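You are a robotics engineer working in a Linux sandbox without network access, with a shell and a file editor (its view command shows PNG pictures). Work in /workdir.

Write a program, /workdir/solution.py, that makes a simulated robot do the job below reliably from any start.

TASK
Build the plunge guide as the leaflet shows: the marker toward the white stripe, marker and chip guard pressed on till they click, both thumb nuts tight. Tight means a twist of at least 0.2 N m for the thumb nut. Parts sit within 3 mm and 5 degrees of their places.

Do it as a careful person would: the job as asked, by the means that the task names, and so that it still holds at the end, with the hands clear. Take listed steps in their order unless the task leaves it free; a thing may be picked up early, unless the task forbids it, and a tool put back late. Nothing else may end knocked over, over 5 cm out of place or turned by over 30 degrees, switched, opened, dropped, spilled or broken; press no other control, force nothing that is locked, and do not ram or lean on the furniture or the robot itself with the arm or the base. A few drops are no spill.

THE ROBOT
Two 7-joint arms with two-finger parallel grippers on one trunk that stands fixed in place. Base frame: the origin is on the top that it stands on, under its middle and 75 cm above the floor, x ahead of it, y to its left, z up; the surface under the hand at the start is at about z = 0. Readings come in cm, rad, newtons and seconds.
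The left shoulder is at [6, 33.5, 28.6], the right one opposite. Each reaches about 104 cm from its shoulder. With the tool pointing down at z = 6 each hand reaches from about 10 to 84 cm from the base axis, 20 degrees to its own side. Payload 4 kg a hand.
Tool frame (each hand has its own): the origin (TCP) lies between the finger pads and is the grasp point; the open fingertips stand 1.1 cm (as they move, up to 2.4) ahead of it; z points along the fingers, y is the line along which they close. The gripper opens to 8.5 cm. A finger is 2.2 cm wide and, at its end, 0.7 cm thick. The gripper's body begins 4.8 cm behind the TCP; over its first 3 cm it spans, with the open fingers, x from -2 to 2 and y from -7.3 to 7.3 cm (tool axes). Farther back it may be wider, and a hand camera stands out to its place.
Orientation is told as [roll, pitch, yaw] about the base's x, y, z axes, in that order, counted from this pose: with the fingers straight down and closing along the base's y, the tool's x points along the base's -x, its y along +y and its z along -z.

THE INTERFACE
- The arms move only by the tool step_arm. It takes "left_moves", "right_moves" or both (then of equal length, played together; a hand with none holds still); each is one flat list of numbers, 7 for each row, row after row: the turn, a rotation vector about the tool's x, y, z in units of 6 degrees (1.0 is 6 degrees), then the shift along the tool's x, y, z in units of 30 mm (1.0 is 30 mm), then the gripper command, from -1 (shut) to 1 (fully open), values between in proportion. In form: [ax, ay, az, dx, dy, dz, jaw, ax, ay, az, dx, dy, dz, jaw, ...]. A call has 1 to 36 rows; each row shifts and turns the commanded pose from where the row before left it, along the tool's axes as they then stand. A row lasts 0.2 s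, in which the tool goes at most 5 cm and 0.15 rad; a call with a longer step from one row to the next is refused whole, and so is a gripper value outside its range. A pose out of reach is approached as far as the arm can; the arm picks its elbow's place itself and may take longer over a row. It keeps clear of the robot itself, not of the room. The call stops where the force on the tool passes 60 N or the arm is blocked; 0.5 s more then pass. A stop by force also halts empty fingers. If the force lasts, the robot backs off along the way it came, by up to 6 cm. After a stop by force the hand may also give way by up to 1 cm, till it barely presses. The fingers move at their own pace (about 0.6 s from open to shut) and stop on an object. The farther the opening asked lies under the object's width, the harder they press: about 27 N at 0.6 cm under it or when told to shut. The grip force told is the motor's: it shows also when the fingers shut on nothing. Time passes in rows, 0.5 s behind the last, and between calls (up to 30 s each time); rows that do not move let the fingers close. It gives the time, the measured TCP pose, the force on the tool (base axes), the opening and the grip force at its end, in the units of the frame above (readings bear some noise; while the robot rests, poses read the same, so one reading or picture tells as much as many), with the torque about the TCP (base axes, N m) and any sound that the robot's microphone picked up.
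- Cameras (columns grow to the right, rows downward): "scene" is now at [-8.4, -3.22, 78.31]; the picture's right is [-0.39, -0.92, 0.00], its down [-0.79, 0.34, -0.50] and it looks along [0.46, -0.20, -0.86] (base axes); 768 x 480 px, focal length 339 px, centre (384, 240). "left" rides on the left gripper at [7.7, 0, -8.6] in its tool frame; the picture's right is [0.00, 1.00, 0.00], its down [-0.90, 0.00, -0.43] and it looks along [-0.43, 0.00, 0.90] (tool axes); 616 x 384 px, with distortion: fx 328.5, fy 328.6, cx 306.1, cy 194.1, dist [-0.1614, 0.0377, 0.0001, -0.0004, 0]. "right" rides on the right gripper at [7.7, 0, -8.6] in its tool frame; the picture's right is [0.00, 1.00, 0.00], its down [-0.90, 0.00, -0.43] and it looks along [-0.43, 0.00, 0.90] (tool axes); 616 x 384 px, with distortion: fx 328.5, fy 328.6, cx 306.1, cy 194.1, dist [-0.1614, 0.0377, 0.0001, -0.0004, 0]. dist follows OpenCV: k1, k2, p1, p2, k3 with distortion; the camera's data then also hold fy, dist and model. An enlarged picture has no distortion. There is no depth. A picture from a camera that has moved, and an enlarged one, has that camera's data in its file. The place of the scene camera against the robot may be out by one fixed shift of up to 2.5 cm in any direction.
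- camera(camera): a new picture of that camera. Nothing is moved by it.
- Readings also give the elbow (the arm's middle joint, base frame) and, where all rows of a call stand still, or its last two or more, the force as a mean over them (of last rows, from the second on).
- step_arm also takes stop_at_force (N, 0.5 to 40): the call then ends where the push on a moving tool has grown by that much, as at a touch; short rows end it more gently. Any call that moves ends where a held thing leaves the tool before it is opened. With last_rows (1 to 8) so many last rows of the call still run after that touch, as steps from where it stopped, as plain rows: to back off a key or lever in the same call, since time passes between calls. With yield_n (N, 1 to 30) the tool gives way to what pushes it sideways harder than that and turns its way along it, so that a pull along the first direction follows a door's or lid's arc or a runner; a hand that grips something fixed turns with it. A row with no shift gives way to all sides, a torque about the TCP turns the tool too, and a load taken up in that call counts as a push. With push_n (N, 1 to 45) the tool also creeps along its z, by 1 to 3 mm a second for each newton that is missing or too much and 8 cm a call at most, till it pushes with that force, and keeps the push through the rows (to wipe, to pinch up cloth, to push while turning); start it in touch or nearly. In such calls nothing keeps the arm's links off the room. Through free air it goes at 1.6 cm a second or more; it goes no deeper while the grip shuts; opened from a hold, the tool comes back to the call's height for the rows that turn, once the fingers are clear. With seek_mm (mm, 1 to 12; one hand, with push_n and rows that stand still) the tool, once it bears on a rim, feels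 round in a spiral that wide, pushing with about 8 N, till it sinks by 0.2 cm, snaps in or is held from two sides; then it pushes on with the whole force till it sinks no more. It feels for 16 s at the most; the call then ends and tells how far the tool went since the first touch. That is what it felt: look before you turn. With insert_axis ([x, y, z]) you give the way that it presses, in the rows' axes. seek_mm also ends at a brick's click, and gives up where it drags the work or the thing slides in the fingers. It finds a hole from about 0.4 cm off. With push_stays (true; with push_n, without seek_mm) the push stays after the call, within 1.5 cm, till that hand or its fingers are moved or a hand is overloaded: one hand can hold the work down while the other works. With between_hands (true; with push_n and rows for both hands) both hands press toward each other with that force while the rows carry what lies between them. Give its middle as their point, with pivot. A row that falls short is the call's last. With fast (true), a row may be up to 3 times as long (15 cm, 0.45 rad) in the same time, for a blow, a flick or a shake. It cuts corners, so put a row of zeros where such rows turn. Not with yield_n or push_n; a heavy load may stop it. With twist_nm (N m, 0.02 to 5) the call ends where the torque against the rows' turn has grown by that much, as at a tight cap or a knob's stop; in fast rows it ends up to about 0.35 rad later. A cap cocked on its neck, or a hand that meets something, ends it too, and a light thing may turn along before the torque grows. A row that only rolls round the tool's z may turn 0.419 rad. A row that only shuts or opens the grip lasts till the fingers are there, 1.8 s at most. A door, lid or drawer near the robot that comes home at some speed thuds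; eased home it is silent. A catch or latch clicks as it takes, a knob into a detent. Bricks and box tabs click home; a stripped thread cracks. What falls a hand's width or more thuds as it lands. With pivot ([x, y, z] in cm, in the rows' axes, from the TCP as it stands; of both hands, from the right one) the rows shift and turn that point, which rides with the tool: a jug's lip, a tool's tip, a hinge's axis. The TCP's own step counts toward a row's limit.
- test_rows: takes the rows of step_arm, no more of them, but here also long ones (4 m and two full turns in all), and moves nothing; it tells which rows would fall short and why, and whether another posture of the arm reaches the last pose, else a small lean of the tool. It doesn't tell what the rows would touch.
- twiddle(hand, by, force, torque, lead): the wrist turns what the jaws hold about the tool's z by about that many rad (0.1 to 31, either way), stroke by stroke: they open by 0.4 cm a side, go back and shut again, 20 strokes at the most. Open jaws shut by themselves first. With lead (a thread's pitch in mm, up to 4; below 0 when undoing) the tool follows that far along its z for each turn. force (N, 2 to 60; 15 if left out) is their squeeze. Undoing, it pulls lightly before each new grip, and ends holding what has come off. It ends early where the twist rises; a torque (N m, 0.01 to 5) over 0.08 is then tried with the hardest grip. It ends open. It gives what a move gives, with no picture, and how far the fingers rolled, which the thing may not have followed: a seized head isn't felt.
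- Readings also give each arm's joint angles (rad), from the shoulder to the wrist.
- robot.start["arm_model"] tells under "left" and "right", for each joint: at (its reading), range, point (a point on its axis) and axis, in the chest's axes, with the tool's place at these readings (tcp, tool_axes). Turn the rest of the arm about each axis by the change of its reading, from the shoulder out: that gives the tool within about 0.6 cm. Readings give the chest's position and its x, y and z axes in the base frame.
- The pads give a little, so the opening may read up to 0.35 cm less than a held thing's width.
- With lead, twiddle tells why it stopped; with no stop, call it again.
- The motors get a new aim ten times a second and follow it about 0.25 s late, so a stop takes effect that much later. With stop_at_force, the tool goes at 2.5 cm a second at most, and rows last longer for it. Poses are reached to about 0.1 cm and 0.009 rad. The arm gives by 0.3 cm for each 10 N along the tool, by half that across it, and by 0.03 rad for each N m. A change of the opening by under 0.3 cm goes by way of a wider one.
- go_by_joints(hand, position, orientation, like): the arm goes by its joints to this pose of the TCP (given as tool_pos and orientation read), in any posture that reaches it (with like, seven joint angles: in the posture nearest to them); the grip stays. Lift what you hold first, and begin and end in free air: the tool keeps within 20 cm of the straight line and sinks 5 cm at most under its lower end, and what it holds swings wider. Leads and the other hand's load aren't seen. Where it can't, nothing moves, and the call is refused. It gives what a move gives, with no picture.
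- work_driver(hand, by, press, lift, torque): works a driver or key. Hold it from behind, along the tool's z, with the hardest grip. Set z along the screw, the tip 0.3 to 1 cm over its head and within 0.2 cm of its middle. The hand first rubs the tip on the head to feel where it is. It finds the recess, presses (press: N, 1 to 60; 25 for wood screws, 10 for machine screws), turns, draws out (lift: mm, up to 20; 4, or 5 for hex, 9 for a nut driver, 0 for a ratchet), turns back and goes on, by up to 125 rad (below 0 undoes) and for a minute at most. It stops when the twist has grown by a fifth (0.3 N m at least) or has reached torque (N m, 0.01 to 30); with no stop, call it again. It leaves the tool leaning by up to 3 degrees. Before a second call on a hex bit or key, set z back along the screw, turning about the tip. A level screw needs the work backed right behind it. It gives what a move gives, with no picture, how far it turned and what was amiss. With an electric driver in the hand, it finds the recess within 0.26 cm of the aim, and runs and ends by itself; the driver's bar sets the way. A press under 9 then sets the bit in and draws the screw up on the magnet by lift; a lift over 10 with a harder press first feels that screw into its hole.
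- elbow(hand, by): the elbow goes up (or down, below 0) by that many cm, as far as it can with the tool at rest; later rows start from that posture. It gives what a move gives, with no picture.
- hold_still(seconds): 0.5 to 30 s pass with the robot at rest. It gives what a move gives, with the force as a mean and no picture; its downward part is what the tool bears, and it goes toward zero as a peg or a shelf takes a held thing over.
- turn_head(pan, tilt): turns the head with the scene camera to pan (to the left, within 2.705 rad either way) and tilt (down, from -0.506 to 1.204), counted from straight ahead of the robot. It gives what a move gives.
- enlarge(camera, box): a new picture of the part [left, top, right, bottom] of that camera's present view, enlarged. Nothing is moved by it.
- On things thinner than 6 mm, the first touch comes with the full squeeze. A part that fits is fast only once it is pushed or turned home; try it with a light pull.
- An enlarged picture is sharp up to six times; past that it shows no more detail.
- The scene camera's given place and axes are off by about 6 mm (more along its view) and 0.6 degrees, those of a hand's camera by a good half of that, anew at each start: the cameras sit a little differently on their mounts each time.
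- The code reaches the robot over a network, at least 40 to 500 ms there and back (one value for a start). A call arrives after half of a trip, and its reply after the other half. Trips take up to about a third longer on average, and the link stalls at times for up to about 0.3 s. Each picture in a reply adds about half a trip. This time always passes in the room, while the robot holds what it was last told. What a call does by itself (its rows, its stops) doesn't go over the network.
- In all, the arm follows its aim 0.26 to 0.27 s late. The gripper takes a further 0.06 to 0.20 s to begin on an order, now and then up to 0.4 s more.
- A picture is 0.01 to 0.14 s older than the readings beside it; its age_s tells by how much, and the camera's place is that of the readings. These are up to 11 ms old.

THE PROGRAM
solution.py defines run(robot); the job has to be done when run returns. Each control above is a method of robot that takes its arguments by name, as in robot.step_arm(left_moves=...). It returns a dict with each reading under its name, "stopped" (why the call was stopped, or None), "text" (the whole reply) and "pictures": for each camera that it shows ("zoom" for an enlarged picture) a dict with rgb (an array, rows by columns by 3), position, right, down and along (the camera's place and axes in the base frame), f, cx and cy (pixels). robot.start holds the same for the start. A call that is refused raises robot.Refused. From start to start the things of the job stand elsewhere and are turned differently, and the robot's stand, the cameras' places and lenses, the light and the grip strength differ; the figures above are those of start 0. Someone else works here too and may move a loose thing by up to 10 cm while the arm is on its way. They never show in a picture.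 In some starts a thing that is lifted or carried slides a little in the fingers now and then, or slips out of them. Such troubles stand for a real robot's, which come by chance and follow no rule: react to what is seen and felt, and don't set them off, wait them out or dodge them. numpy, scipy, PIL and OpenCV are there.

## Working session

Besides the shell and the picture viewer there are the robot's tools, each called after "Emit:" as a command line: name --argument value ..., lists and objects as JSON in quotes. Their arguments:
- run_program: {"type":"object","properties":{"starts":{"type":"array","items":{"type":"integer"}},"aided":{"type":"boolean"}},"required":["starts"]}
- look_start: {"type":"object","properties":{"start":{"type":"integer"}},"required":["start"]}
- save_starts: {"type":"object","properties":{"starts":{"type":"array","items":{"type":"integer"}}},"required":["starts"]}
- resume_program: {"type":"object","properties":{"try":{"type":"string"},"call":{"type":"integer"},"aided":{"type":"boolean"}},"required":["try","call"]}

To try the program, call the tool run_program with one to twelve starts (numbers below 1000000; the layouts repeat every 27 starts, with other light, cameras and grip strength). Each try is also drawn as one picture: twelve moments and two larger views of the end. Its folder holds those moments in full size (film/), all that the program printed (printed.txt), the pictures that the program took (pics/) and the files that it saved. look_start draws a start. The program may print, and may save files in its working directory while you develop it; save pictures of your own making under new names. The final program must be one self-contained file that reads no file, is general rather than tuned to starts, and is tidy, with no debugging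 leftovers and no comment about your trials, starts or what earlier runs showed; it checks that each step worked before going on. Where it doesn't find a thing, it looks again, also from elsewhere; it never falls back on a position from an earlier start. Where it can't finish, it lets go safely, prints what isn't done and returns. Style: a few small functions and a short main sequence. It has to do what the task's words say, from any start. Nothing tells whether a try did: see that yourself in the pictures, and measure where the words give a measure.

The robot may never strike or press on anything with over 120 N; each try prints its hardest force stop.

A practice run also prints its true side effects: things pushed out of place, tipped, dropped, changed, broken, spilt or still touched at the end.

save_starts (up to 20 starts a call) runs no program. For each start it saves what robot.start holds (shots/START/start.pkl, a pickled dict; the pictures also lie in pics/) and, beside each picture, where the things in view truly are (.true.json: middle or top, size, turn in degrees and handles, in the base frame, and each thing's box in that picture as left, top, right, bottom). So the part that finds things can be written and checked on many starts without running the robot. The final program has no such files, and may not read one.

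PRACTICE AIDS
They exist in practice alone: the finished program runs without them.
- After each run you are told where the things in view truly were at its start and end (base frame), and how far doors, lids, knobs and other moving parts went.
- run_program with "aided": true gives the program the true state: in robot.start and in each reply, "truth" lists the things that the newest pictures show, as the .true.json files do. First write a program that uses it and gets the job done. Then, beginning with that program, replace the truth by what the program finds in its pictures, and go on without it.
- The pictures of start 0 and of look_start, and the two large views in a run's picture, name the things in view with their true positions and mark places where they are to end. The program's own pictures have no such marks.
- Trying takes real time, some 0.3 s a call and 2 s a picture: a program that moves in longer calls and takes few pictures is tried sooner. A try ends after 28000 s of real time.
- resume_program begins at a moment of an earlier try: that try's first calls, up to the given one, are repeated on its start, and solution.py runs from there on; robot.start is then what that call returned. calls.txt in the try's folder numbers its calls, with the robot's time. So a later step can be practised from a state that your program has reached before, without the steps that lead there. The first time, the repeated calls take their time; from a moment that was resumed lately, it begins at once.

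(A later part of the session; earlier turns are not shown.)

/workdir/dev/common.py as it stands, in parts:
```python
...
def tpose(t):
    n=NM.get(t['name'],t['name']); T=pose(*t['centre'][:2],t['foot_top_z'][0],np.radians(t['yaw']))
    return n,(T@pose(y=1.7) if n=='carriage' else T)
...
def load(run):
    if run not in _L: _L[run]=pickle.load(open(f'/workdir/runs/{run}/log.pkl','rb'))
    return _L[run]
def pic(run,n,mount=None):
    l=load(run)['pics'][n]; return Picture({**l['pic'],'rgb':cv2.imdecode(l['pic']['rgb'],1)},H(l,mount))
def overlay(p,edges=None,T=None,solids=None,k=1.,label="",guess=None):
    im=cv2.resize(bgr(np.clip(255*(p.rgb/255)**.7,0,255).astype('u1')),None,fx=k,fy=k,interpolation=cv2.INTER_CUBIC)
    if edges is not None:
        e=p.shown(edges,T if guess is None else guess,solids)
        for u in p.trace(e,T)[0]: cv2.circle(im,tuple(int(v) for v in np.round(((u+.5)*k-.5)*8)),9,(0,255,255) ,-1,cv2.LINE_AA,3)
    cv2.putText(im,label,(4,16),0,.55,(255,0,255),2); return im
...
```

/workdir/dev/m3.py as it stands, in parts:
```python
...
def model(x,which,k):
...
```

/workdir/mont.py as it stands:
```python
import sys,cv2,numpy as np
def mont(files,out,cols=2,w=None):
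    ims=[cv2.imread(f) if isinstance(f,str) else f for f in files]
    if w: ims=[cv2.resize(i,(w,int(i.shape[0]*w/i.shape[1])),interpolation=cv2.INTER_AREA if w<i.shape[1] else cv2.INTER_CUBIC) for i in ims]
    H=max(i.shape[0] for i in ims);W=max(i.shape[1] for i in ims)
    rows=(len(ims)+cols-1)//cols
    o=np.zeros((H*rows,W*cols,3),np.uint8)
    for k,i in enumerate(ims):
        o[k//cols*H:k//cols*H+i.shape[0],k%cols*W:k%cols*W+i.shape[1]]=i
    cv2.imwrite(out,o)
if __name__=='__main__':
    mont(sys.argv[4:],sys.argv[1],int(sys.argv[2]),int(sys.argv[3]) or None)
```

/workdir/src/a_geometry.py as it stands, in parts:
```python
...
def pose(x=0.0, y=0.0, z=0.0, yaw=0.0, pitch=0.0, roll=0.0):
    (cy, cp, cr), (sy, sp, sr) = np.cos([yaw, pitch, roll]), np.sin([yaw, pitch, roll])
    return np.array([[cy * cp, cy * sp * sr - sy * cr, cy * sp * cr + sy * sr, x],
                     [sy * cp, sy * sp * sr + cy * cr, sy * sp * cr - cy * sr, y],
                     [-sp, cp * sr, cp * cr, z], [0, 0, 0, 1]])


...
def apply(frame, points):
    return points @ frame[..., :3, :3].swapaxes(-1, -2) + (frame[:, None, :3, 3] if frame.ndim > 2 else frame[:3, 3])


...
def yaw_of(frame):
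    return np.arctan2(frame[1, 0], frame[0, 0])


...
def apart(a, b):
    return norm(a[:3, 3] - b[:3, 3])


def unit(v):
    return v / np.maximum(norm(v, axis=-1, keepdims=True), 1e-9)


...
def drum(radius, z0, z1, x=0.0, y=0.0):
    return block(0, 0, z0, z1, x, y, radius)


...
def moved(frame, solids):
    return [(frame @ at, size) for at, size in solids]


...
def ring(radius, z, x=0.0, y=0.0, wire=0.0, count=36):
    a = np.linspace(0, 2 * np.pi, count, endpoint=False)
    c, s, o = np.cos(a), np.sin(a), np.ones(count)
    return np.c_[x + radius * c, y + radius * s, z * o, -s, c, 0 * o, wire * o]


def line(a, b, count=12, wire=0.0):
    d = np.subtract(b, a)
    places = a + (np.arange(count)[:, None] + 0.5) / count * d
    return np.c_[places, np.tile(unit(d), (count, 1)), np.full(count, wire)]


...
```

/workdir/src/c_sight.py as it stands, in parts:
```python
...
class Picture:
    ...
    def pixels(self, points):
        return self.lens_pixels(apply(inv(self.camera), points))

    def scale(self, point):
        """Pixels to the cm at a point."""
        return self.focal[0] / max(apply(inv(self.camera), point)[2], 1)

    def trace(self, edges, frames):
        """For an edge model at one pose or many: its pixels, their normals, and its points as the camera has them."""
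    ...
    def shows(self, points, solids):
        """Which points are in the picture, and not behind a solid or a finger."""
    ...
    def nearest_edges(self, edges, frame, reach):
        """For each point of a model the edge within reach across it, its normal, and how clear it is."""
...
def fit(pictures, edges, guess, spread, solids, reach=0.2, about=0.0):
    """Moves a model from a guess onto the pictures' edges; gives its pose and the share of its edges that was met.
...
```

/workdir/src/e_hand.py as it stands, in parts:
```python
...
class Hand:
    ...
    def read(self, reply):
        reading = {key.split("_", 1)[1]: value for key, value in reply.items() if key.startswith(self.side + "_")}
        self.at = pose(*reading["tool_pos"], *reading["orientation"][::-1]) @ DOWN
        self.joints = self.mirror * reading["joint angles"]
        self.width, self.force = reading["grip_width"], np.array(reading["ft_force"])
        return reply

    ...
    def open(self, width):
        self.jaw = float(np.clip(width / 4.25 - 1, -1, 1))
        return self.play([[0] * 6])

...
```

```bash
cd /workdir && cat dev/wrap.py dev/common.py dev/sf.py lg.sh; ls runs tries 2>/dev/null | head -80
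```

```text
# ======== development wrapper
import pickle, time, traceback, sys
_log = open('log.txt', 'w'); _D = dict(pics=[], fits=[], calls=[]); _truth = {}; _t0 = time.time(); _now = [0, 0]
np.set_printoptions(precision=3, suppress=True, linewidth=200)
def note(*a): print(f'[{_now[0]} {_now[1]:.0f}s]', *a, file=_log, flush=True)
_NM = {'plunge guide base':'base','green spring':'spring','guide carriage':'carriage','flanged bearing':'bearing','drill spindle':'spindle','guide bridge':'bridge','tracking marker':'marker','spindle stand':'stand'}
class _Robot:
    def __init__(s, r): s.r = r; s.start = r.start; s.Refused = r.Refused
    def __getattr__(s, name):
        def call(**kw):
            _now[0] += 1
            try: r = getattr(s.r, name)(**kw)
            except s.Refused as e: note('REFUSED', name, e); _now[0] -= 1; raise
            _now[1] = r.get('time_s', _now[1])
            if r.get('pictures'): _truth['now'] = r.get('truth')
            _D['calls'].append((name, {k: (len(v) // 7 if k.endswith('moves') else v) for k, v in kw.items()}, {k: v for k, v in r.items() if k != 'pictures'}))
            odd = [l for l in r['text'].split('\n') if not l.startswith(('left_', 'right_', 'time_s', 'chest', 'head pan', 'left joints', 'right joints', 'truth'))]
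            if name not in ('camera', 'enlarge') and (r.get('stopped') or len(' '.join(odd)) > 60): note('  >', name, ' | '.join(odd)[:400])
            return r
        return call
_init = Picture.__init__
def _pinit(s, data, hand):
    _init(s, data, hand); s.n = len(_D['pics']); s.truth = _truth.get('now')
    _D['pics'].append(dict(pic={**data, 'rgb': cv2.imencode('.png', data['rgb'])[1]}, side=hand.side, at=hand.at, width=hand.width, mount=hand.mount, truth=s.truth, call=_now[0]))
Picture.__init__ = _pinit
_fit = fit
def fit(pictures, edges, guess, spread, solids, *a, **k):
    T, share = _fit(pictures, edges, guess, spread, solids, *a, **k)
    name = next((n for n, kind in KINDS.items() if kind.edges is edges), '?'); err = ''
    c = [t for t in pictures[0].truth or [] if _NM.get(t['name'], t['name']) == name]
    if c:
        mid = apply(T, np.array((0, -1.7 * (name == 'carriage'), KINDS[name].height / 2)))
        t = min(c, key=lambda t: norm(t['centre'] - mid)); err = f"true-off {(mid - t['centre']).round(2)} tilt {t['tilt']}"
        if KINDS[name].turns: err += f" yaw {(np.degrees(yaw_of(T)) - t['yaw'] + 180) % 360 - 180:.1f}"
    d = inv(guess) @ T
    note(f"  fit#{len(_D['fits'])} {name} {pictures[0].hand.side[0]} {share:.2f} at {T[:3,3].round(2)} d {d[:3,3].round(2)} {np.degrees(turn_between(guess,T)).round(1)}", err)
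    _D['fits'].append(dict(name=name, pics=[p.n for p in pictures], mount=pictures[0].hand.mount, guess=guess, spread=spread, solids=solids, a=a, k=k, T=T, share=share))
    return T, share
def _traced(owner, name, show=lambda *a, r=None: ''):
    f = owner[name] if isinstance(owner, dict) else getattr(owner, name)
    def g(*a, **k):
        label = ' '.join([name] + [x.name if isinstance(x, Part) else x.side for x in a if isinstance(x, (Part, Hand))])
        t = time.process_time()
        try: r = f(*a, **k)
        except Trouble as e: note(label, 'TROUBLE', e); raise
        note(label, 'done', show(*a, r=r), f'cpu {time.process_time()-t:.1f}'); return r
    owner.__setitem__(name, g) if isinstance(owner, dict) else setattr(owner, name, g)
_traced(Bench, 'calibrate', lambda b, h, r: (h.mount[:3, 3].round(2), turn_between(pose(), h.mount).round(4)))
_traced(Bench, 'find_parts')
for _n in ('take', 'put'): _traced(globals(), _n, lambda b, h, *a, r: f'w {h.width} q {h.joints.round(1)}')
_traced(globals(), 'plan', lambda *a, r: (r[0].side, np.degrees(np.arccos(-r[1][2, 2])).round()))
_run = run
def run(robot):
    try: _run(_Robot(robot))
    except Exception: note(traceback.format_exc()); print(traceback.format_exc()[-300:])
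    finally: note('END real', round(time.time() - _t0), 'cpu', round(time.process_time())); pickle.dump(_D, open('log.pkl', 'wb'))
import sys,time,pickle,glob,os,json
sys.path.insert(0,'/workdir'); sys.path.insert(0,'/workdir/dev')
from mont import mont
for f in sorted(glob.glob('/workdir/src/*.py')): exec(compile(open(f).read().replace('self.edges = np.vstack','self.groups = self.edges; self.edges = np.vstack'),f,'exec'))
NM={'plunge guide base':'base','green spring':'spring','guide carriage':'carriage','flanged bearing':'bearing','drill spindle':'spindle','guide bridge':'bridge','tracking marker':'marker','spindle stand':'stand'}
def tpose(t):
    n=NM.get(t['name'],t['name']); T=pose(*t['centre'][:2],t['foot_top_z'][0],np.radians(t['yaw']))
    return n,(T@pose(y=1.7) if n=='carriage' else T)
def world(L):
    d={}
    for l in L:
        for t in l['truth'] or []: d[(t['name'],tuple(np.round(t['centre'])))]=t
    return [tpose(t) for t in d.values()]
def bgr(rgb): return cv2.cvtColor(rgb,cv2.COLOR_RGB2BGR)
np.set_printoptions(precision=3,suppress=True,linewidth=160)
class H:
    def __init__(s,l,mount=None): s.at=l['at']; s.width=l['width']; s.mount=l['mount'] if mount is None else mount; s.side=l['side']
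_L={}
def load(run):
    if run not in _L: _L[run]=pickle.load(open(f'/workdir/runs/{run}/log.pkl','rb'))
    return _L[run]
def pic(run,n,mount=None):
    l=load(run)['pics'][n]; return Picture({**l['pic'],'rgb':cv2.imdecode(l['pic']['rgb'],1)},H(l,mount))
def overlay(p,edges=None,T=None,solids=None,k=1.,label="",guess=None):
    im=cv2.resize(bgr(np.clip(255*(p.rgb/255)**.7,0,255).astype('u1')),None,fx=k,fy=k,interpolation=cv2.INTER_CUBIC)
    if edges is not None:
        e=p.shown(edges,T if guess is None else guess,solids)
        for u in p.trace(e,T)[0]: cv2.circle(im,tuple(int(v) for v in np.round(((u+.5)*k-.5)*8)),9,(0,255,255) ,-1,cv2.LINE_AA,3)
    cv2.putText(im,label,(4,16),0,.55,(255,0,255),2); return im
def showfit(run,i,k=1.,refit=False):
    f=load(run)['fits'][i]; p=pic(run,f['pics'][0],f['mount']); e=KINDS[f['name']].edges; T,sh=f['T'],f['share']
    if refit: T,sh=fit([p],e,f['guess'],f['spread'],f['solids'],*f['a'],**f['k'])
    return overlay(p,e,T,f['solids'],k,f"{run[-3:]}#{i} {f['name']} {sh:.2f}",f["guess"])
exec(open('/workdir/dev/common.py').read())
ims=[]; re='-r' in sys.argv
for a in sys.argv[1:]:
    if a[0]=='-': continue
    if '_' in a: run=a
    elif a[0]=='p': ims.append(overlay(pic(run,int(a[1:])),label=a))
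    else: ims.append(showfit(run,int(a),refit=re))
mont(ims,'/tmp/a.png',3 if len(ims)>4 else 2)
#!/bin/sh
# lg.sh run_start [from-pattern]
sed -n "/${2:-find_parts}/,\$p" /workdir/runs/$1/log.txt | grep -v '^  File\|^    \|^$' | grep -v '^\(left\|right\)[_ ]\|^chest\|^head\|^time_s\|^truth' | sed 's/np.float64//g; s/; the commanded pose now lies.*//; s/  */ /g' | cut -c1-${3:-190}
runs:
001_start0
004_start1
005_start1
006_start1
007_start1
007_start28
008_start0
008_start1
008_start10
008_start11
008_start2
008_start3
008_start4
008_start5
008_start6
008_start7
008_start8
008_start9
009_start12
009_start5
010_start12
010_start5
```

```bash
cd /workdir && ./lg.sh 010_start12 calibrate 230; ls runs/010_start12 runs/010_start12/film; cat dev/top.py mont.py
```

```text
[16 45s] calibrate left done (array([ 0.05, -0.05, 0.18]), array([-0.009, 0.003, 0.001])) cpu 0.9
[18 52s] fit#4 base r 0.86 at [25.13 3.68 0.32] d [-0.01 -0.06 0.32] [ 0.2 0.2 -0. ] true-off [-0. 0.46 0.32] tilt 0 yaw -0.0
[20 57s] fit#5 base r 0.91 at [25.58 3.31 0.3 ] d [-0.03 0.15 0.3 ] [ 0.3 -0. 0. ] true-off [0.44 0.12 0.3 ] tilt 0 yaw -0.0
[22 62s] fit#6 base r 0.91 at [25.33 2.79 0.3 ] d [0.08 0.14 0.3 ] [ 0. -0.1 0.1] true-off [ 0.23 -0.39 0.3 ] tilt 0 yaw 0.0
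[23 67s] calibrate right done (array([-0.21, 0.13, 0.4 ]), array([-0.001, -0.003, -0.001])) cpu 0.9
[28 73s] fit#7 chip guard r 0.92 at [22.91 24.98 0. ] d [0.02 0.01 0. ] [0. 0. 0.] true-off [ 0.01 -0.02 0. ] tilt 0
[29 73s] fit#8 carriage r 0.62 at [ 11.94 -13.24 0. ] d [ 0.02 -0.05 0. ] [ 0. 0. -0.1] true-off [-0.12 -0.02 0. ] tilt 0 yaw -0.5
[30 73s] fit#9 carriage l 0.60 at [ 12. -13.14 0. ] d [-0.02 -0.04 0. ] [0. 0. 0.5] true-off [-0.06 0.09 0. ] tilt 0 yaw -0.7
[31 73s] fit#10 bridge r 0.79 at [ 24.57 -29.06 1. ] d [-0.04 -0.01 0. ] [ 0. 0. -0.2] true-off [-0.03 0.04 0. ] tilt 0 yaw 179.8
[32 73s] fit#11 thumb nut r 0.99 at [ 32.22 -18.66 0. ] d [0.01 0.03 0. ] [0. 0. 0.] true-off [0.02 0.04 0. ] tilt 0
[33 73s] fit#12 thumb nut r 0.99 at [ 31.78 -10.49 0. ] d [-0.04 -0.03 0. ] [0. 0. 0.] true-off [-0.02 0.01 0. ] tilt 0
[34 73s] fit#13 spring l 0.91 at [27.04 16.12 0. ] d [-0. 0.01 0. ] [0. 0. 0.] true-off [ 0.24 0.12 -0.15] tilt 0
[35 73s] fit#14 spring l 0.91 at [31.11 18.31 0. ] d [0. 0.02 0. ] [0. 0. 0.] true-off [ 0.21 0.21 -0.15] tilt 0
[36 73s] fit#15 stand l 0.75 at [36.35 32.95 0. ] d [ 0.02 -0. 0. ] [0. 0. 0.5] true-off [ 0.05 -0.05 0. ] tilt 0 yaw 90.0
[37 73s] fit#16 bearing l 0.98 at [22.96 33.37 0. ] d [-0.02 -0.02 0. ] [0. 0. 0.] true-off [0.06 0.07 0. ] tilt 0
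[38 73s] fit#17 drill bush r 0.95 at [14.86 14.13 0. ] d [-0.03 -0.01 0. ] [0. 0. 0.] true-off [0.06 0.03 0. ] tilt 0
[39 73s] fit#18 marker l 0.46 at [16.27 14.62 0. ] d [-0.02 0.03 0. ] [0. 0. 0.] true-off [-3.23 54.32 -0.02] tilt 0
[40 73s] fit#19 marker r 0.54 at [ 19.8 -39.45 0. ] d [0.01 0.03 0. ] [0. 0. 0.] true-off [ 0.3 0.25 -0.02] tilt 0
[41 73s] fit#20 marker l 0.55 at [31.92 18.74 0. ] d [-0.12 0.01 0. ] [0. 0. 0.] true-off [12.42 58.44 -0.02] tilt 0
[42 73s] fit#21 marker r 0.22 at [25.74 24.35 0. ] d [-0.02 0.01 0. ] [0. 0. 0.] true-off [ 6.24 64.05 -0.02] tilt 0
[42 73s] find_parts done cpu 6.8
[42 73s] plan drill bush done ('right', (0.0)) cpu 0.4
[47 89s] fit#22 drill bush r 0.97 at [14.82 14.14 0. ] d [0. 0.04 0. ] [0. 0. 0.] true-off [0.02 0.04 0. ] tilt 0
[59 100s] fit#23 drill bush r 0.95 at [14.89 14.12 0. ] d [ 0.01 -0. 0. ] [0. 0. 0.] true-off [-0.01 0.02 0. ] tilt 0
[60 100s] fit#24 drill bush r 0.95 at [14.9 14.16 0.02] d [-0.04 0. 0.02] [ 0. 0.6 -0. ] true-off [-0. 0.04 0.02] tilt 0
[61 101s] take right drill bush done w 2.69 q [ 1.4 0.6 0. 1.7 -0. 0.9 0.1] cpu 0.5
[64 104s] fit#25 drill bush r 0.96 at [25.21 3.22 21.65] d [-0.06 -0.02 -0.01] [-0. 0.2 0. ] true-off [ 0.01 0.02 -0.05] tilt 0
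[64 104s] slip [-0.016 -0.019 -0.031] [-0.062 -0.422 0. ]
[65 104s] fit#26 base r 0.86 at [25.13 3.23 0. ] d [-0.02 0.04 0. ] [0. 0. 0.] true-off [0.03 0.03 0. ] tilt 0 yaw -0.0
[71 113s] > step_arm stopped in row 9 (right hand): the force on the tool changed by as much as was asked
[71 113s] depth [-0.016 0.019 0.02 ] stopped in row 9 (right hand): the force on the tool changed by as much as was asked
[75 117s] fit#27 drill bush r 1.00 at [25.11 3.24 0.35] d [ 0.01 -0.02 -0.05] [0. 0. 0.] true-off [ 0.01 -0.06 -0.05] tilt 0
[75 117s] put right drill bush done w 3.6 q [ 1.1 0.3 0. 1.8 -0. 1.1 0.5] cpu 0.6
[75 117s] plan chip guard done ('right', (0.0)) cpu 0.1
[79 122s] fit#28 chip guard r 0.94 at [22.89 24.96 0. ] d [ 0.02 -0.01 0. ] [0. 0. 0.] true-off [-0.01 -0.04 0. ] tilt 0
[91 133s] fit#29 chip guard r 0.94 at [22.9 24.98 0. ] d [ 0.02 -0. 0. ] [0. 0. 0.] true-off [-0. -0.02 0. ] tilt 0
[92 133s] fit#30 chip guard r 0.95 at [22.9 24.98 -0.02] d [-0. 0. -0.02] [ 0. 0.4 -0. ] true-off [-0.01 -0.03 -0.02] tilt 0
[93 135s] take right chip guard done w 4.91 q [ 1.3 0.9 0. 1.1 -0. 1.1 -0. ] cpu 0.4
[96 138s] fit#31 chip guard r 0.95 at [25.11 3.23 22.63] d [-0.02 -0.01 0.01] [ 0.1 0.5 -0. ] true-off [-0.01 0.02 -0.07] tilt 0
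[96 138s] slip [-0.024 -0.015 0.03 ] [ 0.046 0.112 -0.001]
[97 138s] fit#32 base r 0.72 at [25.13 3.25 0. ] d [-0.01 -0. 0. ] [ 0. 0. -0.1] true-off [0.03 0.05 0. ] tilt 0 yaw -0.1
[103 146s] > step_arm heard: snap | stopped in row 7 (right hand): the force on the tool changed by as much as was asked
[103 146s] depth [-0.008 -0.02 -0.06 ] stopped in row 7 (right hand): the force on the tool changed by as much as was asked
[104 149s] press 10 [ 0.002 -0.02 -0.06 ] time_s: 148.6
[105 151s] press 20 [ 0.192 0.1 -0.91 ] time_s: 150.7
[106 153s] press 30 [ 0.242 0.14 -1.27 ] time_s: 152.9
[110 158s] fit#33 chip guard r 1.00 at [25.17 3.23 1.9 ] d [-0.02 0.04 0.1 ] [0. 0. 0.] true-off [0.07 0.03 0. ] tilt 0
[110 158s] put right chip guard done w 5.78 q [ 1.1 0.3 0. 1.8 -0. 1. 0.5] cpu 0.5
[110 158s] plan spring done ('right', (0.0)) cpu 0.2
[115 164s] fit#34 spring r 0.92 at [26.94 16.15 0. ] d [ 0.02 -0.02 0. ] [0. 0. 0.] true-off [ 0.14 0.15 -0.15] tilt 0
[125 172s] fit#35 spring r 0.86 at [26.95 16.1 0. ] d [0.01 0. 0. ] [0. 0. 0.] true-off [ 0.15 0.2 -0.15] tilt 0
[126 172s] fit#36 spring r 0.94 at [26.82 15.82 0.11] d [0.31 0.02 0.11] [ 0. -3.7 0. ] true-off [ 0.1 0.07 -0.04] tilt 0
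[127 174s] take right spring done w 2.33 q [ 1.2 0.7 0. 1.4 -0. 1. 0.1] cpu 0.5
[131 178s] fit#37 spring r 0.96 at [25.86 8.29 20.16] d [ 0.37 -0.02 0.06] [ 0. -3.8 0. ] true-off [0.03 0.05 0. ] tilt 0
[131 178s] slip [ 0.062 -0.036 -0.057] [ 0.01 -0.116 0.001]
[132 178s] fit#38 base r 0.69 at [25.11 3.22 0. ] d [0.03 0.03 0. ] [0. 0. 0.1] true-off [0.01 0.02 0. ] tilt 0 yaw 0.1
[139 192s] depth [0.099 0.109 4.5 ] None
[143 195s] fit#39 spring r 0.96 at [26.08 8.65 1.6 ] d [-0.02 0.02 -0.2 ] [0. 0. 0.] true-off [ 0.08 0.05 -0.35] tilt 0
[143 195s] put right spring done w 3.24 q [ 1.1 0.4 0. 1.6 -0. 1.1 0. ] cpu 0.7
[143 195s] plan spring done ('right', (0.0)) cpu 0.2
[147 199s] fit#40 spring r 0.98 at [30.94 18.16 0. ] d [ 0.06 -0. 0. ] [0. 0. 0.] true-off [ 0.04 0.06 -0.15] tilt 0
[159 209s] fit#41 spring r 0.90 at [30.99 18.28 0. ] d [0.02 0.02 0. ] [0. 0. 0.] true-off [ 0.09 0.18 -0.15] tilt 0
[160 209s] fit#42 spring r 0.89 at [31.1 18.44 -0.09] d [-0.19 0.01 -0.09] [-0.1 2.6 0. ] true-off [ 0.14 0.24 -0.25] tilt 0
[161 211s] take right spring done w 2.31 q [ 1.1 0.8 0. 1.3 -0. 1.1 0.1] cpu 0.5
[164 215s] fit#43 spring r 0.91 at [24.04 -2.47 20.33] d [0.27 0.02 0.09] [ 0. -3.4 0. ] true-off [0.02 0.07 0.08] tilt 0
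[164 215s] slip [0.45 0.007 0.207] [ 0.064 -6.021 -0.005]
[165 215s] fit#44 base r 0.85 at [25.13 3.2 0. ] d [0.01 0.03 0. ] [ 0. 0. -0.1] true-off [0.03 0. 0. ] tilt 0 yaw -0.0
[169 226s] depth [0.057 0.109 4.64 ] None
[173 230s] fit#45 spring r 0.96 at [24.19 -2.2 1.35] d [-0.02 0.01 -0.45] [0. 0. 0.] true-off [-0.01 -0.1 -0.6 ] tilt 0
[173 230s] put right spring done w 3.24 q [ 1. 0.2 0. 1.9 -0. 1. -0.1] cpu 0.7
[173 230s] plan carriage done ('left', (0.0)) cpu 0.0
[177 240s] fit#46 carriage l 0.57 at [ 11.96 -13.24 0. ] d [0. 0.01 0. ] [ 0. 0. -0.1] true-off [-0.1 -0.01 0. ] tilt 0 yaw -0.6
[189 251s] fit#47 carriage l 0.63 at [ 12. -13.17 0. ] d [-0.01 -0.01 0. ] [ 0. 0. -0.1] true-off [-0.06 -0.05 0. ] tilt 0 yaw 0.3
[190 251s] fit#48 carriage l 0.66 at [ 11.99 -13.16 0. ] d [-0.01 0. 0. ] [ 0. -0.2 -0. ] true-off [-0.07 -0.13 0. ] tilt 0 yaw 0.3
[191 253s] take left carriage done w 4.03 q [-1.4 0.6 -0. 1.7 0. 0.8 -0.3] cpu 0.7
[194 257s] fit#49 carriage l 0.62 at [16.26 4.76 22.5 ] d [ 0.02 -0.03 0.01] [ 0.1 -0.2 -0.1] true-off [-0.12 -0.04 0. ] tilt 0 yaw -0.1
[194 257s] slip [ 0.03 -0.032 0.008] [ 0.057 0.075 -0.116]
[195 257s] fit#50 base l 0.36 at [25.18 3.2 0. ] d [-0. 0.05 0. ] [0. 0. 0.6] true-off [ 0.08 -0. 0. ] tilt 0 yaw 0.5
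[201 266s] > step_arm stopped in row 12 (left hand): the force on the tool changed by as much as was asked
[201 266s] depth [-0.061 -0.071 7.45 ] stopped in row 12 (left hand): the force on the tool changed by as much as was asked
[205 269s] fit#51 carriage l 0.49 at [25.15 3.21 7.32] d [-0.01 -0.03 0.02] [0. 0. 0.] true-off [-0.03 -0.01 0.02] tilt 0 yaw 0.5
[205 269s] put left carriage done w 4.69 q [-1. 0.2 0.1 1.8 -0. 1.2 0.7] cpu 0.6
[205 269s] plan marker done ('right', (0.0)) cpu 0.2
[209 279s] fit#52 marker r 0.00 at [31.68 18.19 0. ] d [-0. 0. 0.] [0. 0. 0.] true-off [12.18 57.89 -0.02] tilt 0
[209 279s] take right marker TROUBLE the marker isn't where it was
[209 279s] Traceback (most recent call last):
<run_path>.Trouble: the marker isn't where it was
[209 279s] END real 437 cpu 20
runs/010_start12:
calls.txt
film
film.png
log.pkl
log.txt
pics
printed.txt
solution.py

runs/010_start12/film:
00_0s.png
01_25s.png
02_41s.png
03_62s.png
04_78s.png
05_95s.png
06_121s.png
07_143s.png
08_171s.png
09_201s.png
10_240s.png
11_279s.png
from fit import *
def start(s): return pickle.load(open(f'/workdir/shots/{s}/start.pkl','rb'))
def things(s):
    d={}
    for c in('scene','left','right'):
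        for t in json.load(open(f'/workdir/shots/{s}/pics/000_{c}.true.json'))['things']: d[(t['name'],tuple(t['centre']))]=t
    return list(d.values())
if __name__=='__main__':
    ims=[]
    X,Y=np.meshgrid(np.arange(90,-30,-.35),np.arange(100,-100,-.35),indexing='ij')
    for s in (0,1,2,4,5,6,7,9,10,11,13,16):
        p=start(s)['pictures']['scene']; u=proj(p,np.stack([X,Y,0*X],-1)).astype(np.float32)
        im=cv2.remap(cv2.cvtColor(p['rgb'],cv2.COLOR_RGB2BGR),u[...,0],u[...,1],1)
        for y in range(-80,100,20): cv2.line(im,(int((100-y)/.35),0),(int((100-y)/.35),400),(0,255,0) if y==0 else(90,160,90),1)
        for x in range(-20,90,20): cv2.line(im,(0,int((90-x)/.35)),(600,int((90-x)/.35)),(0,255,0) if x==0 else(90,160,90),1)
        cv2.putText(im,str(s),(5,20),0,.7,(0,255,255),2); ims.append(im)
    mont(ims,'/tmp/a.png',3)
import sys,cv2,numpy as np
def mont(files,out,cols=2,w=None):
    ims=[cv2.imread(f) if isinstance(f,str) else f for f in files]
    if w: ims=[cv2.resize(i,(w,int(i.shape[0]*w/i.shape[1])),interpolation=cv2.INTER_AREA if w<i.shape[1] else cv2.INTER_CUBIC) for i in ims]
    H=max(i.shape[0] for i in ims);W=max(i.shape[1] for i in ims)
    rows=(len(ims)+cols-1)//cols
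    o=np.zeros((H*rows,W*cols,3),np.uint8)
    for k,i in enumerate(ims):
        o[k//cols*H:k//cols*H+i.shape[0],k%cols*W:k%cols*W+i.shape[1]]=i
    cv2.imwrite(out,o)
if __name__=='__main__':
    mont(sys.argv[4:],sys.argv[1],int(sys.argv[2]),int(sys.argv[3]) or None)
```

View /workdir/start0/pics/000_scene.png

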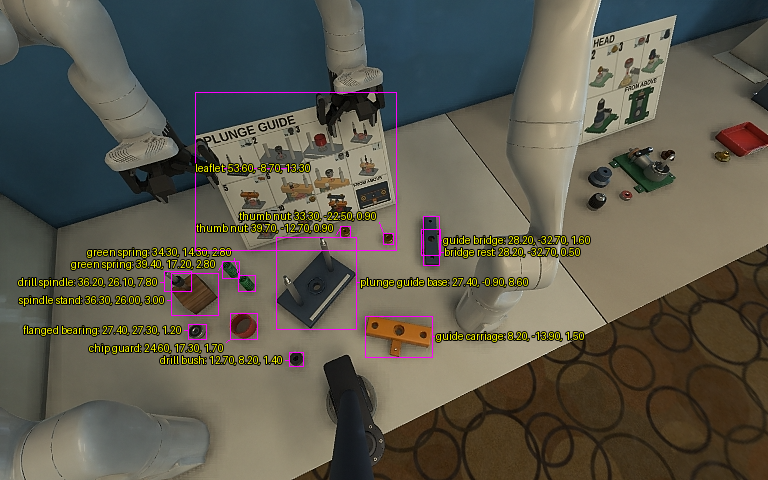

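```bash
cd /workdir && python3 dev/sf.py -r 010_start12 46 48 49 51
```

```text
(no output)
```

View /tmp/a.png

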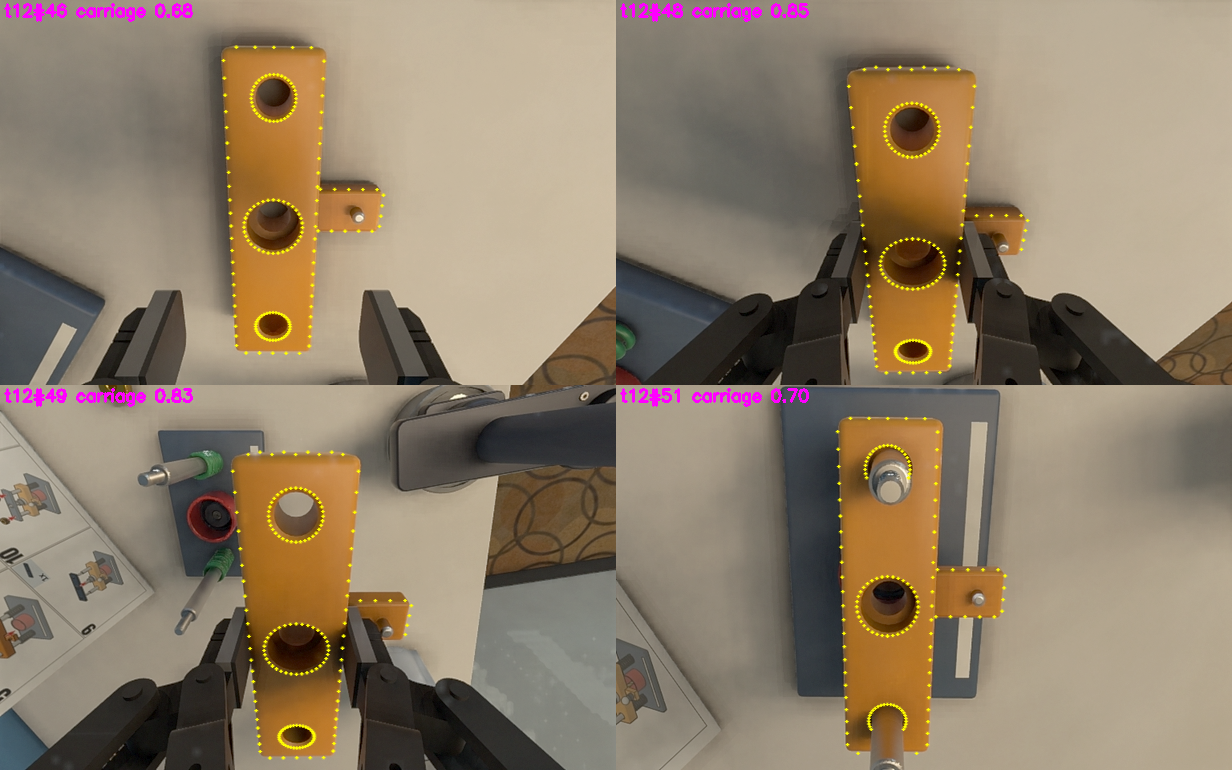

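```bash
cd /workdir && cat > dev/refine.py <<'E'
exec(open('/workdir/dev/common.py').read())
def gather(name,runs,minshare=0.45,maxoff=0.6):
    out=[]
    for run in runs:
        D=load(run)
        for i,f in enumerate(D['fits']):
            if f['name']!=name or f['share']<minshare: continue
            l=D['pics'][f['pics'][0]]
            c=[tpose(t)[1] for t in l['truth'] or [] if tpose(t)[0]==name]
            if c and min(apart(t,f['T']) for t in c)>maxoff: continue
            out.append((run,i,f,pic(run,f['pics'][0],f['mount'])))
    return out
def refine(model,p0,data,free=(.3,.3,.03,.03,.003,.003),prior=.1,reaches=(.15,.1,.06,.05,.05)):
    keys=list(p0); p=np.array([p0[k] for k in keys],float); n=len(p); base=p.copy()
    Ts=[f['T'] for _,_,f,_ in data]
    M=lambda p: model(**dict(zip(keys,p)))
    for reach in reaches:
        E=np.vstack(M(p)); A=np.eye(n)/prior**2; b=(base-p)/prior**2; sh=[]; grp=np.concatenate([[i]*len(g) for i,g in enumerate(M(p))]); gs=[]
        dE=[np.vstack(M(p+np.eye(n)[k]*1e-3)) for k in range(n)]; back=[]
        for j,(_,_,f,pc) in enumerate(data):
            T=Ts[j]; vis=pc.shows(apply(pc.camera,pc.trace(E,T)[2]),f['solids']); sc=pc.scale(apply(T,E[:,:3].mean(0)))
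            if vis.sum()<8: back.append(None); continue
            fo,no,cl=pc.nearest_edges(E[vis],T,max(reach*sc,1.5))
            m=lambda E,T: ((pc.trace(E[vis],T)[0]-fo)*no).sum(1)/sc
            r=m(E,T); Jp=np.array([(m(d,T)-r)/1e-3 for d in dE]).T; Jt=np.array([(m(E,T@pose(*np.eye(6)[k]*1e-3*free))-r)/1e-3 for k in range(6)]).T
            bl=np.hypot(.018,.4/sc); w=cl/(bl**2+(r*.05/reach)**2)*20/len(r)
            H=Jt.T*w@Jt+np.eye(6); Hi=inv(H); C=Jp.T*w@Jt; g=-Jt.T*w@r
            A+=Jp.T*w@Jp-C@Hi@C.T; b+=-Jp.T*w@r-C@Hi@g; back.append((Hi,C,g))
            ok=cl*(abs(r)<2.2*bl); sh.append(ok.mean()); gs+=list(zip(grp[vis],ok))
        d=np.linalg.solve(A,b); p+=d
        for j,k in enumerate(back):
            if k: Ts[j]=Ts[j]@pose(*(k[0]@(k[2]-k[1].T@d))*free)
    gs=np.array(gs)
    print(len(data),'views',{k:(round(float(v),3),round(float(s),3)) for k,v,s in zip(keys,p,np.sqrt(np.diag(inv(A))))}); print('share',np.round(sh,2),'\ngroups',[(round(float(gs[gs[:,0]==i,1].mean()),2) if (gs[:,0]==i).any() else None) for i in range(grp.max()+1)])
    return np.vstack(M(p)),Ts
def showall(E,Ts,data,idx,out='/tmp/a.png',cols=3):
    mont([overlay(data[j][3],E,Ts[j],data[j][2]['solids'],label=f'{data[j][0][-2:]}#{data[j][1]}') for j in idx],out,cols)
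RUNS=[os.path.basename(os.path.dirname(f)) for f in sorted(glob.glob('/workdir/runs/0*/log.pkl')) if '/008' not in f]
def rect(x0,x1,y0,y1,z,wire,nx,ny):
    e=np.array([(x0,y0,z),(x1,y0,z),(x1,y1,z),(x0,y1,z)]); return np.vstack([line(a,b,n,-wire) for a,b,n in zip(e,np.roll(e,-1,0),(nx,ny,nx,ny))])
E
cat > /tmp/r1.py <<'E'
exec(open('/workdir/dev/refine.py').read())
d=gather('carriage',RUNS)
def m(r,rp,hx,hy,w,tx,ty,tz,bx,by,rb): return [ring(r,3),rect(-hx+w,hx-w,-hy+w,hy-w,3-w,w,22,5),ring(rp,3,-5.5),ring(rp,3,5.5),rect(-bx,bx,-by,by,.1,0,9,4),rect(-tx,tx,-ty,-2.1,tz,0,4,6),ring(rb,1.8)]
E,Ts=refine(m,dict(r=1.31,rp=.87,hx=7.3,hy=2.,w=.2,tx=1.1,ty=5.3,tz=.95,bx=7.3,by=2.,rb=.62),d)
showall(E,Ts,d,[0,1,2,3,len(d)-2,len(d)-1][:6])
E
python3 /tmp/r1.py; python3 - <<'E'
exec(open('/workdir/dev/common.py').read())
seen=set()
for l in load('010_start12')['pics']:
    for t in l['truth'] or []:
        if t['name'] not in seen: seen.add(t['name']); print(t['name'],t.get('size'),t['centre'],t['foot_top_z'])
E
```

```text
plunge guide base [17.0, 11.0, 17.2] [25.1, 3.2, 8.6] [0.0, 17.2]
drill bush [2.7, 2.7, 2.8] [14.8, 14.1, 1.4] [0.0, 2.8]
green spring [2.3, 2.3, 5.5] [30.9, 18.1, 2.8] [0.0, 5.5]
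guide carriage [14.6, 7.2, 3.0] [10.5, -13.9, 1.5] [0.0, 3.0]
flanged bearing [3.2, 3.2, 2.4] [22.9, 33.3, 1.2] [0.0, 2.4]
drill spindle [2.2, 2.2, 14.4] [36.3, 33.1, 7.8] [0.6, 15.0]
guide bridge [14.6, 3.4, 1.2] [24.6, -29.1, 1.6] [1.0, 2.2]
chip guard [4.9, 4.9, 3.4] [22.9, 25.0, 1.7] [0.0, 3.4]
tracking marker [1.9, 1.9, 3.4] [19.5, -39.7, 1.7] [0.0, 3.4]
thumb nut [2.7, 2.7, 1.8] [31.8, -10.5, 0.9] [0.0, 1.8]
spindle stand [6.0, 6.0, 6.0] [36.3, 33.0, 3.0] [0.0, 6.0]
bridge rest [7.0, 5.0, 1.0] [24.6, -29.1, 0.5] [0.0, 1.0]
leaflet [42.0, 19.3, 26.5] [53.0, -4.5, 13.3] [0.0, 26.5]Traceback (most recent call last):
  File "/tmp/r1.py", line 2, in <module>
    d=gather('carriage',RUNS)
  File "<string>", line 6, in gather
TypeError: list indices must be integers or slices, not str
```

View /tmp/a.png

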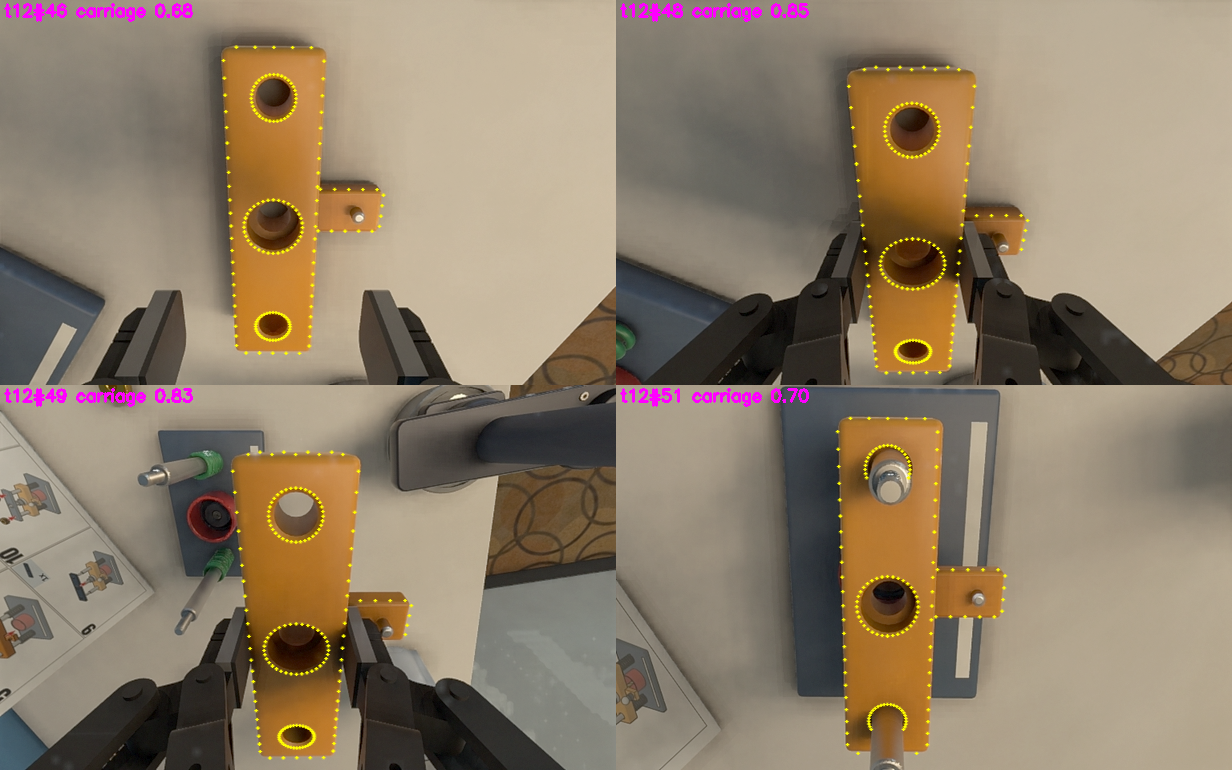

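```bash
cd /workdir && sed -i "s#if '/008' not in f#if f.split('/')[-2]>'009'#" dev/refine.py && python3 /tmp/r1.py
```

```text
13 views {'r': (1.299, 0.004), 'rp': (0.864, 0.003), 'hx': (7.258, 0.009), 'hy': (1.933, 0.004), 'w': (0.164, 0.011), 'tx': (1.085, 0.008), 'ty': (5.177, 0.018), 'tz': (1.052, 0.02), 'bx': (7.264, 0.014), 'by': (1.943, 0.01), 'rb': (0.62, 0.1)}
share [0.89 0.89 0.97 0.9  0.93 0.87 0.88 0.92 0.95 0.93 0.75 0.98 0.82] 
groups [0.93, 0.9, 0.93, 0.9, 0.84, 0.82, None]
```

```bash
cd /workdir && python3 - <<'E'
exec(open('/workdir/dev/refine.py').read())
run='010_start12'; D=load(run); ims=[]
for i in (34,36,37,42,43,39):
    f=D['fits'][i]; ims.append(overlay(pic(run,f['pics'][0]),label=str(i)))
mont(ims,'/tmp/a.png',3)
E
```

```text
(no output)
```

View /tmp/a.png

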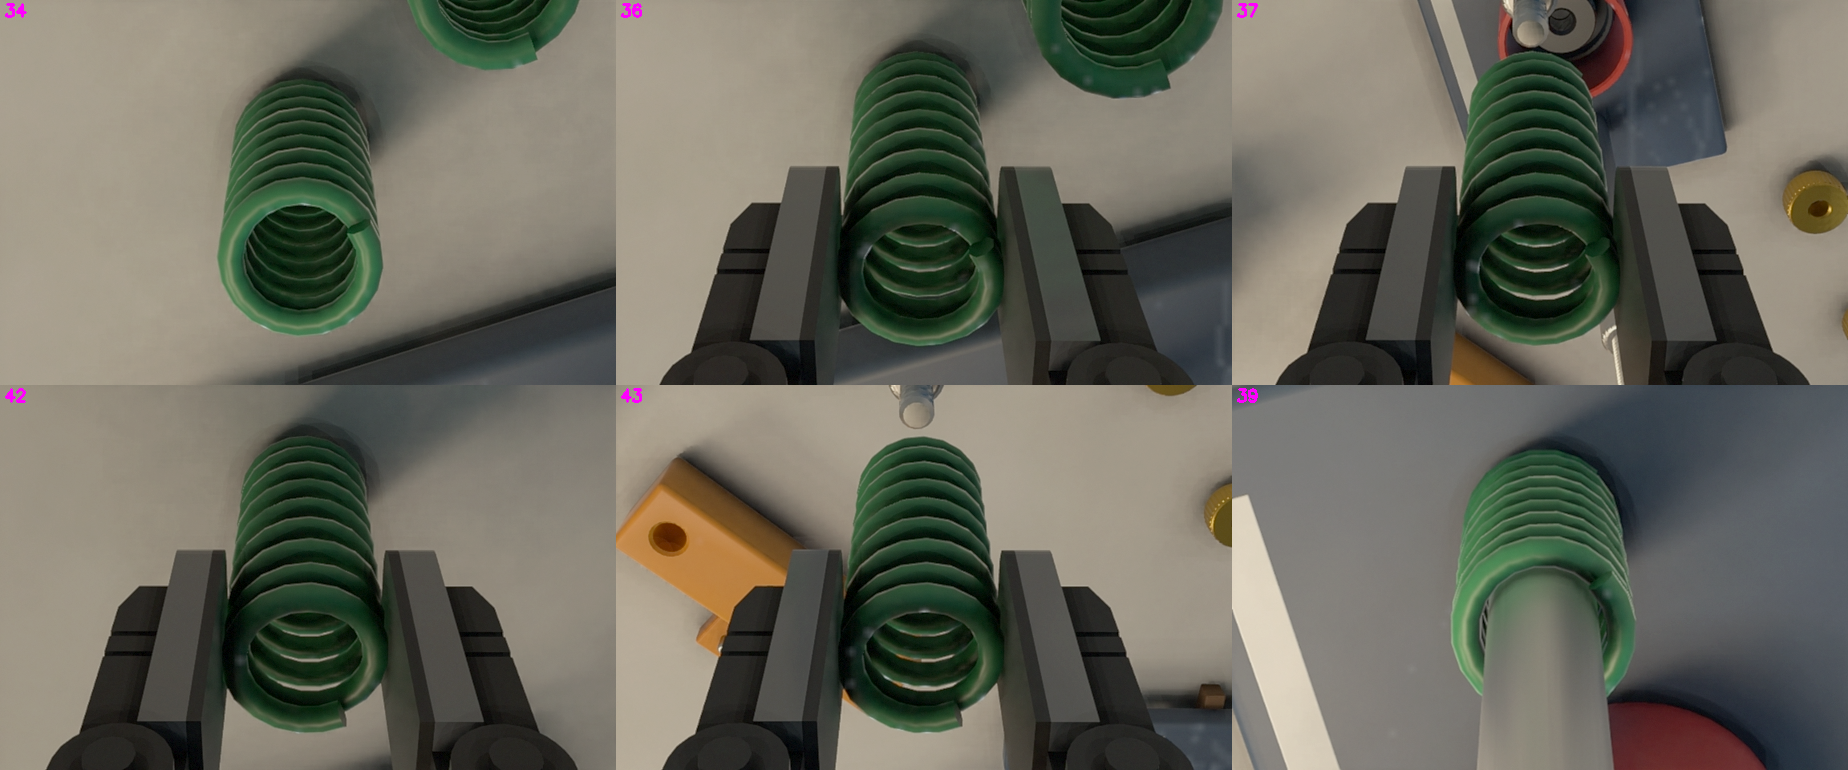

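```bash
cd /workdir && cat > /tmp/r2.py <<'E'
exec(open('/workdir/dev/refine.py').read())
d=gather('spring',RUNS)
def coil(R,top,pitch,w,turns,hand=1,n=20):
    a=-hand*(np.arange(int(turns*n))+.5)*2*np.pi/n; c,s=np.cos(a),np.sin(a)
    return np.c_[R*c,R*s,top-abs(a)*pitch/2/np.pi,unit(np.c_[-s,c,0*a+hand*pitch/2/np.pi/R]),np.full(len(a),w)]
d=[x for x in d if x[3].scale(x[2]['T'][:3,3])>50 and x[2]['spread'][0]>.1]
for hand in (1,-1):
  for pitch in (.57,.64,.73):
    m=lambda R,top,pitch,w: [coil(R,top,pitch,w,7,hand),coil(R,top,pitch,-w,7,hand),coil(R,top,pitch,w,1,hand,40),coil(R,top,pitch,-w,1,hand,40)]
    E=np.vstack(m(.96,5.32,pitch,.18)); out=[]
    for run,i,f,p in d:
        g=pose(*f['T'][:3,3]); tr=min((tpose(t)[1] for t in load(run)['pics'][f['pics'][0]]['truth'] if 'spring' in t['name']),key=lambda t:apart(t,g)); g=pose(*tr[:3,3])
        r=max((fit([p],E,g@pose(yaw=a),(.1,.1,.02,.2,0,0),moved(g,[drum(1.1,0,5.)]),.12) for a in np.arange(8)*np.pi/4),key=lambda r:r[1])
        out.append((round(r[1],2),round(np.degrees(yaw_of(r[0])))))
    print(hand,pitch,[(float(a),b) for a,b in out])
E
python3 /tmp/r2.py
```

```text
1 0.57 [(0.94, -1), (0.93, 0), (0.9, -1), (0.93, -3), (0.95, -1), (0.89, -86), (0.9, 180), (0.91, -132)]
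1 0.64 [(0.95, -45), (0.93, -82), (0.95, 2), (0.94, 45), (0.96, 1), (0.89, -178), (0.89, -179), (0.9, -178)]
1 0.73 [(0.93, -46), (0.88, -177), (0.88, -91), (0.9, -179), (0.98, 1), (0.89, 180), (0.89, -180), (0.92, 179)]
-1 0.57 [(0.95, -50), (0.82, -91), (0.83, -180), (0.86, -92), (0.91, 93), (0.86, -48), (0.84, -89), (0.86, -2)]
-1 0.64 [(0.94, 88), (0.87, -89), (0.9, -95), (0.89, -48), (0.96, 85), (0.83, -46), (0.83, -91), (0.84, -91)]
-1 0.73 [(0.92, 90), (0.8, 91), (0.87, -90), (0.86, 0), (0.94, 134), (0.85, -1), (0.86, -89), (0.86, -1)]
```

```bash
cd /workdir && cat > /tmp/r2.py <<'E'
exec(open('/workdir/dev/refine.py').read())
d=gather('spring',RUNS)
def coil(R,top,pitch,w,t0,t1,n=20):
    a=-(np.arange(int(t0*n),int(t1*n))+.5)*2*np.pi/n; c,s=np.cos(a),np.sin(a)
    return np.c_[R*c,R*s,top-abs(a)*pitch/2/np.pi,unit(np.c_[-s,c,0*a+pitch/2/np.pi/R]),np.full(len(a),w)]
ends={34:(355,228),36:(365,247),37:(367,247),42:(342,330),43:(342,330)}
d=[x for x in d if x[0]=='010_start12' and x[1] in ends]
for run,i,f,p in d:
    g=f['guess'] if i!=34 else f['T']; g=pose(*g[:3,3]); a=np.arange(72)*np.pi/36
    k=norm(p.pixels(apply(g,np.c_[.96*np.cos(a),.96*np.sin(a),0*a+5.32]))-ends[i],axis=1).argmin(); f['T']=g@pose(yaw=a[k]); f['solids']=moved(g,[drum(1.05,0,4.7)])
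for pitch in (.6,.65,.7,.75):
    m=lambda R,top,pitch,w: [coil(R,top,pitch,w,1,8),coil(R,top,pitch,-w,1,8),coil(R,top,pitch,w,0,1,40),coil(R,top,pitch,-w,0,1,40)]
    E,Ts=refine(m,dict(R=.96,top=5.32,pitch=pitch,w=.18),d,free=(.3,.3,.02,.02,.003,.003),reaches=(.2,.15,.1,.06,.05,.05))
    if pitch==.65: showall(E,Ts,d,[0,1,3,4],cols=2)
E
python3 /tmp/r2.py
```

```text
5 views {'R': (0.948, 0.007), 'top': (5.282, 0.072), 'pitch': (0.628, 0.006), 'w': (0.197, 0.003)}
share [0.91 0.83 0.81 0.76 0.78] 
groups [0.7, 0.85, 0.74, 0.84]
5 views {'R': (0.948, 0.007), 'top': (5.287, 0.074), 'pitch': (0.628, 0.007), 'w': (0.185, 0.003)}
share [0.84 0.84 0.82 0.78 0.79] 
groups [0.63, 0.87, 0.74, 0.8]
5 views {'R': (0.948, 0.007), 'top': (5.289, 0.074), 'pitch': (0.63, 0.007), 'w': (0.181, 0.003)}
share [0.82 0.84 0.8  0.81 0.8 ] 
groups [0.69, 0.87, 0.73, 0.78]
5 views {'R': (0.954, 0.007), 'top': (5.299, 0.074), 'pitch': (0.731, 0.008), 'w': (0.181, 0.003)}
share [0.84 0.76 0.68 0.74 0.69] 
groups [0.56, 0.75, 0.69, 0.8]
```

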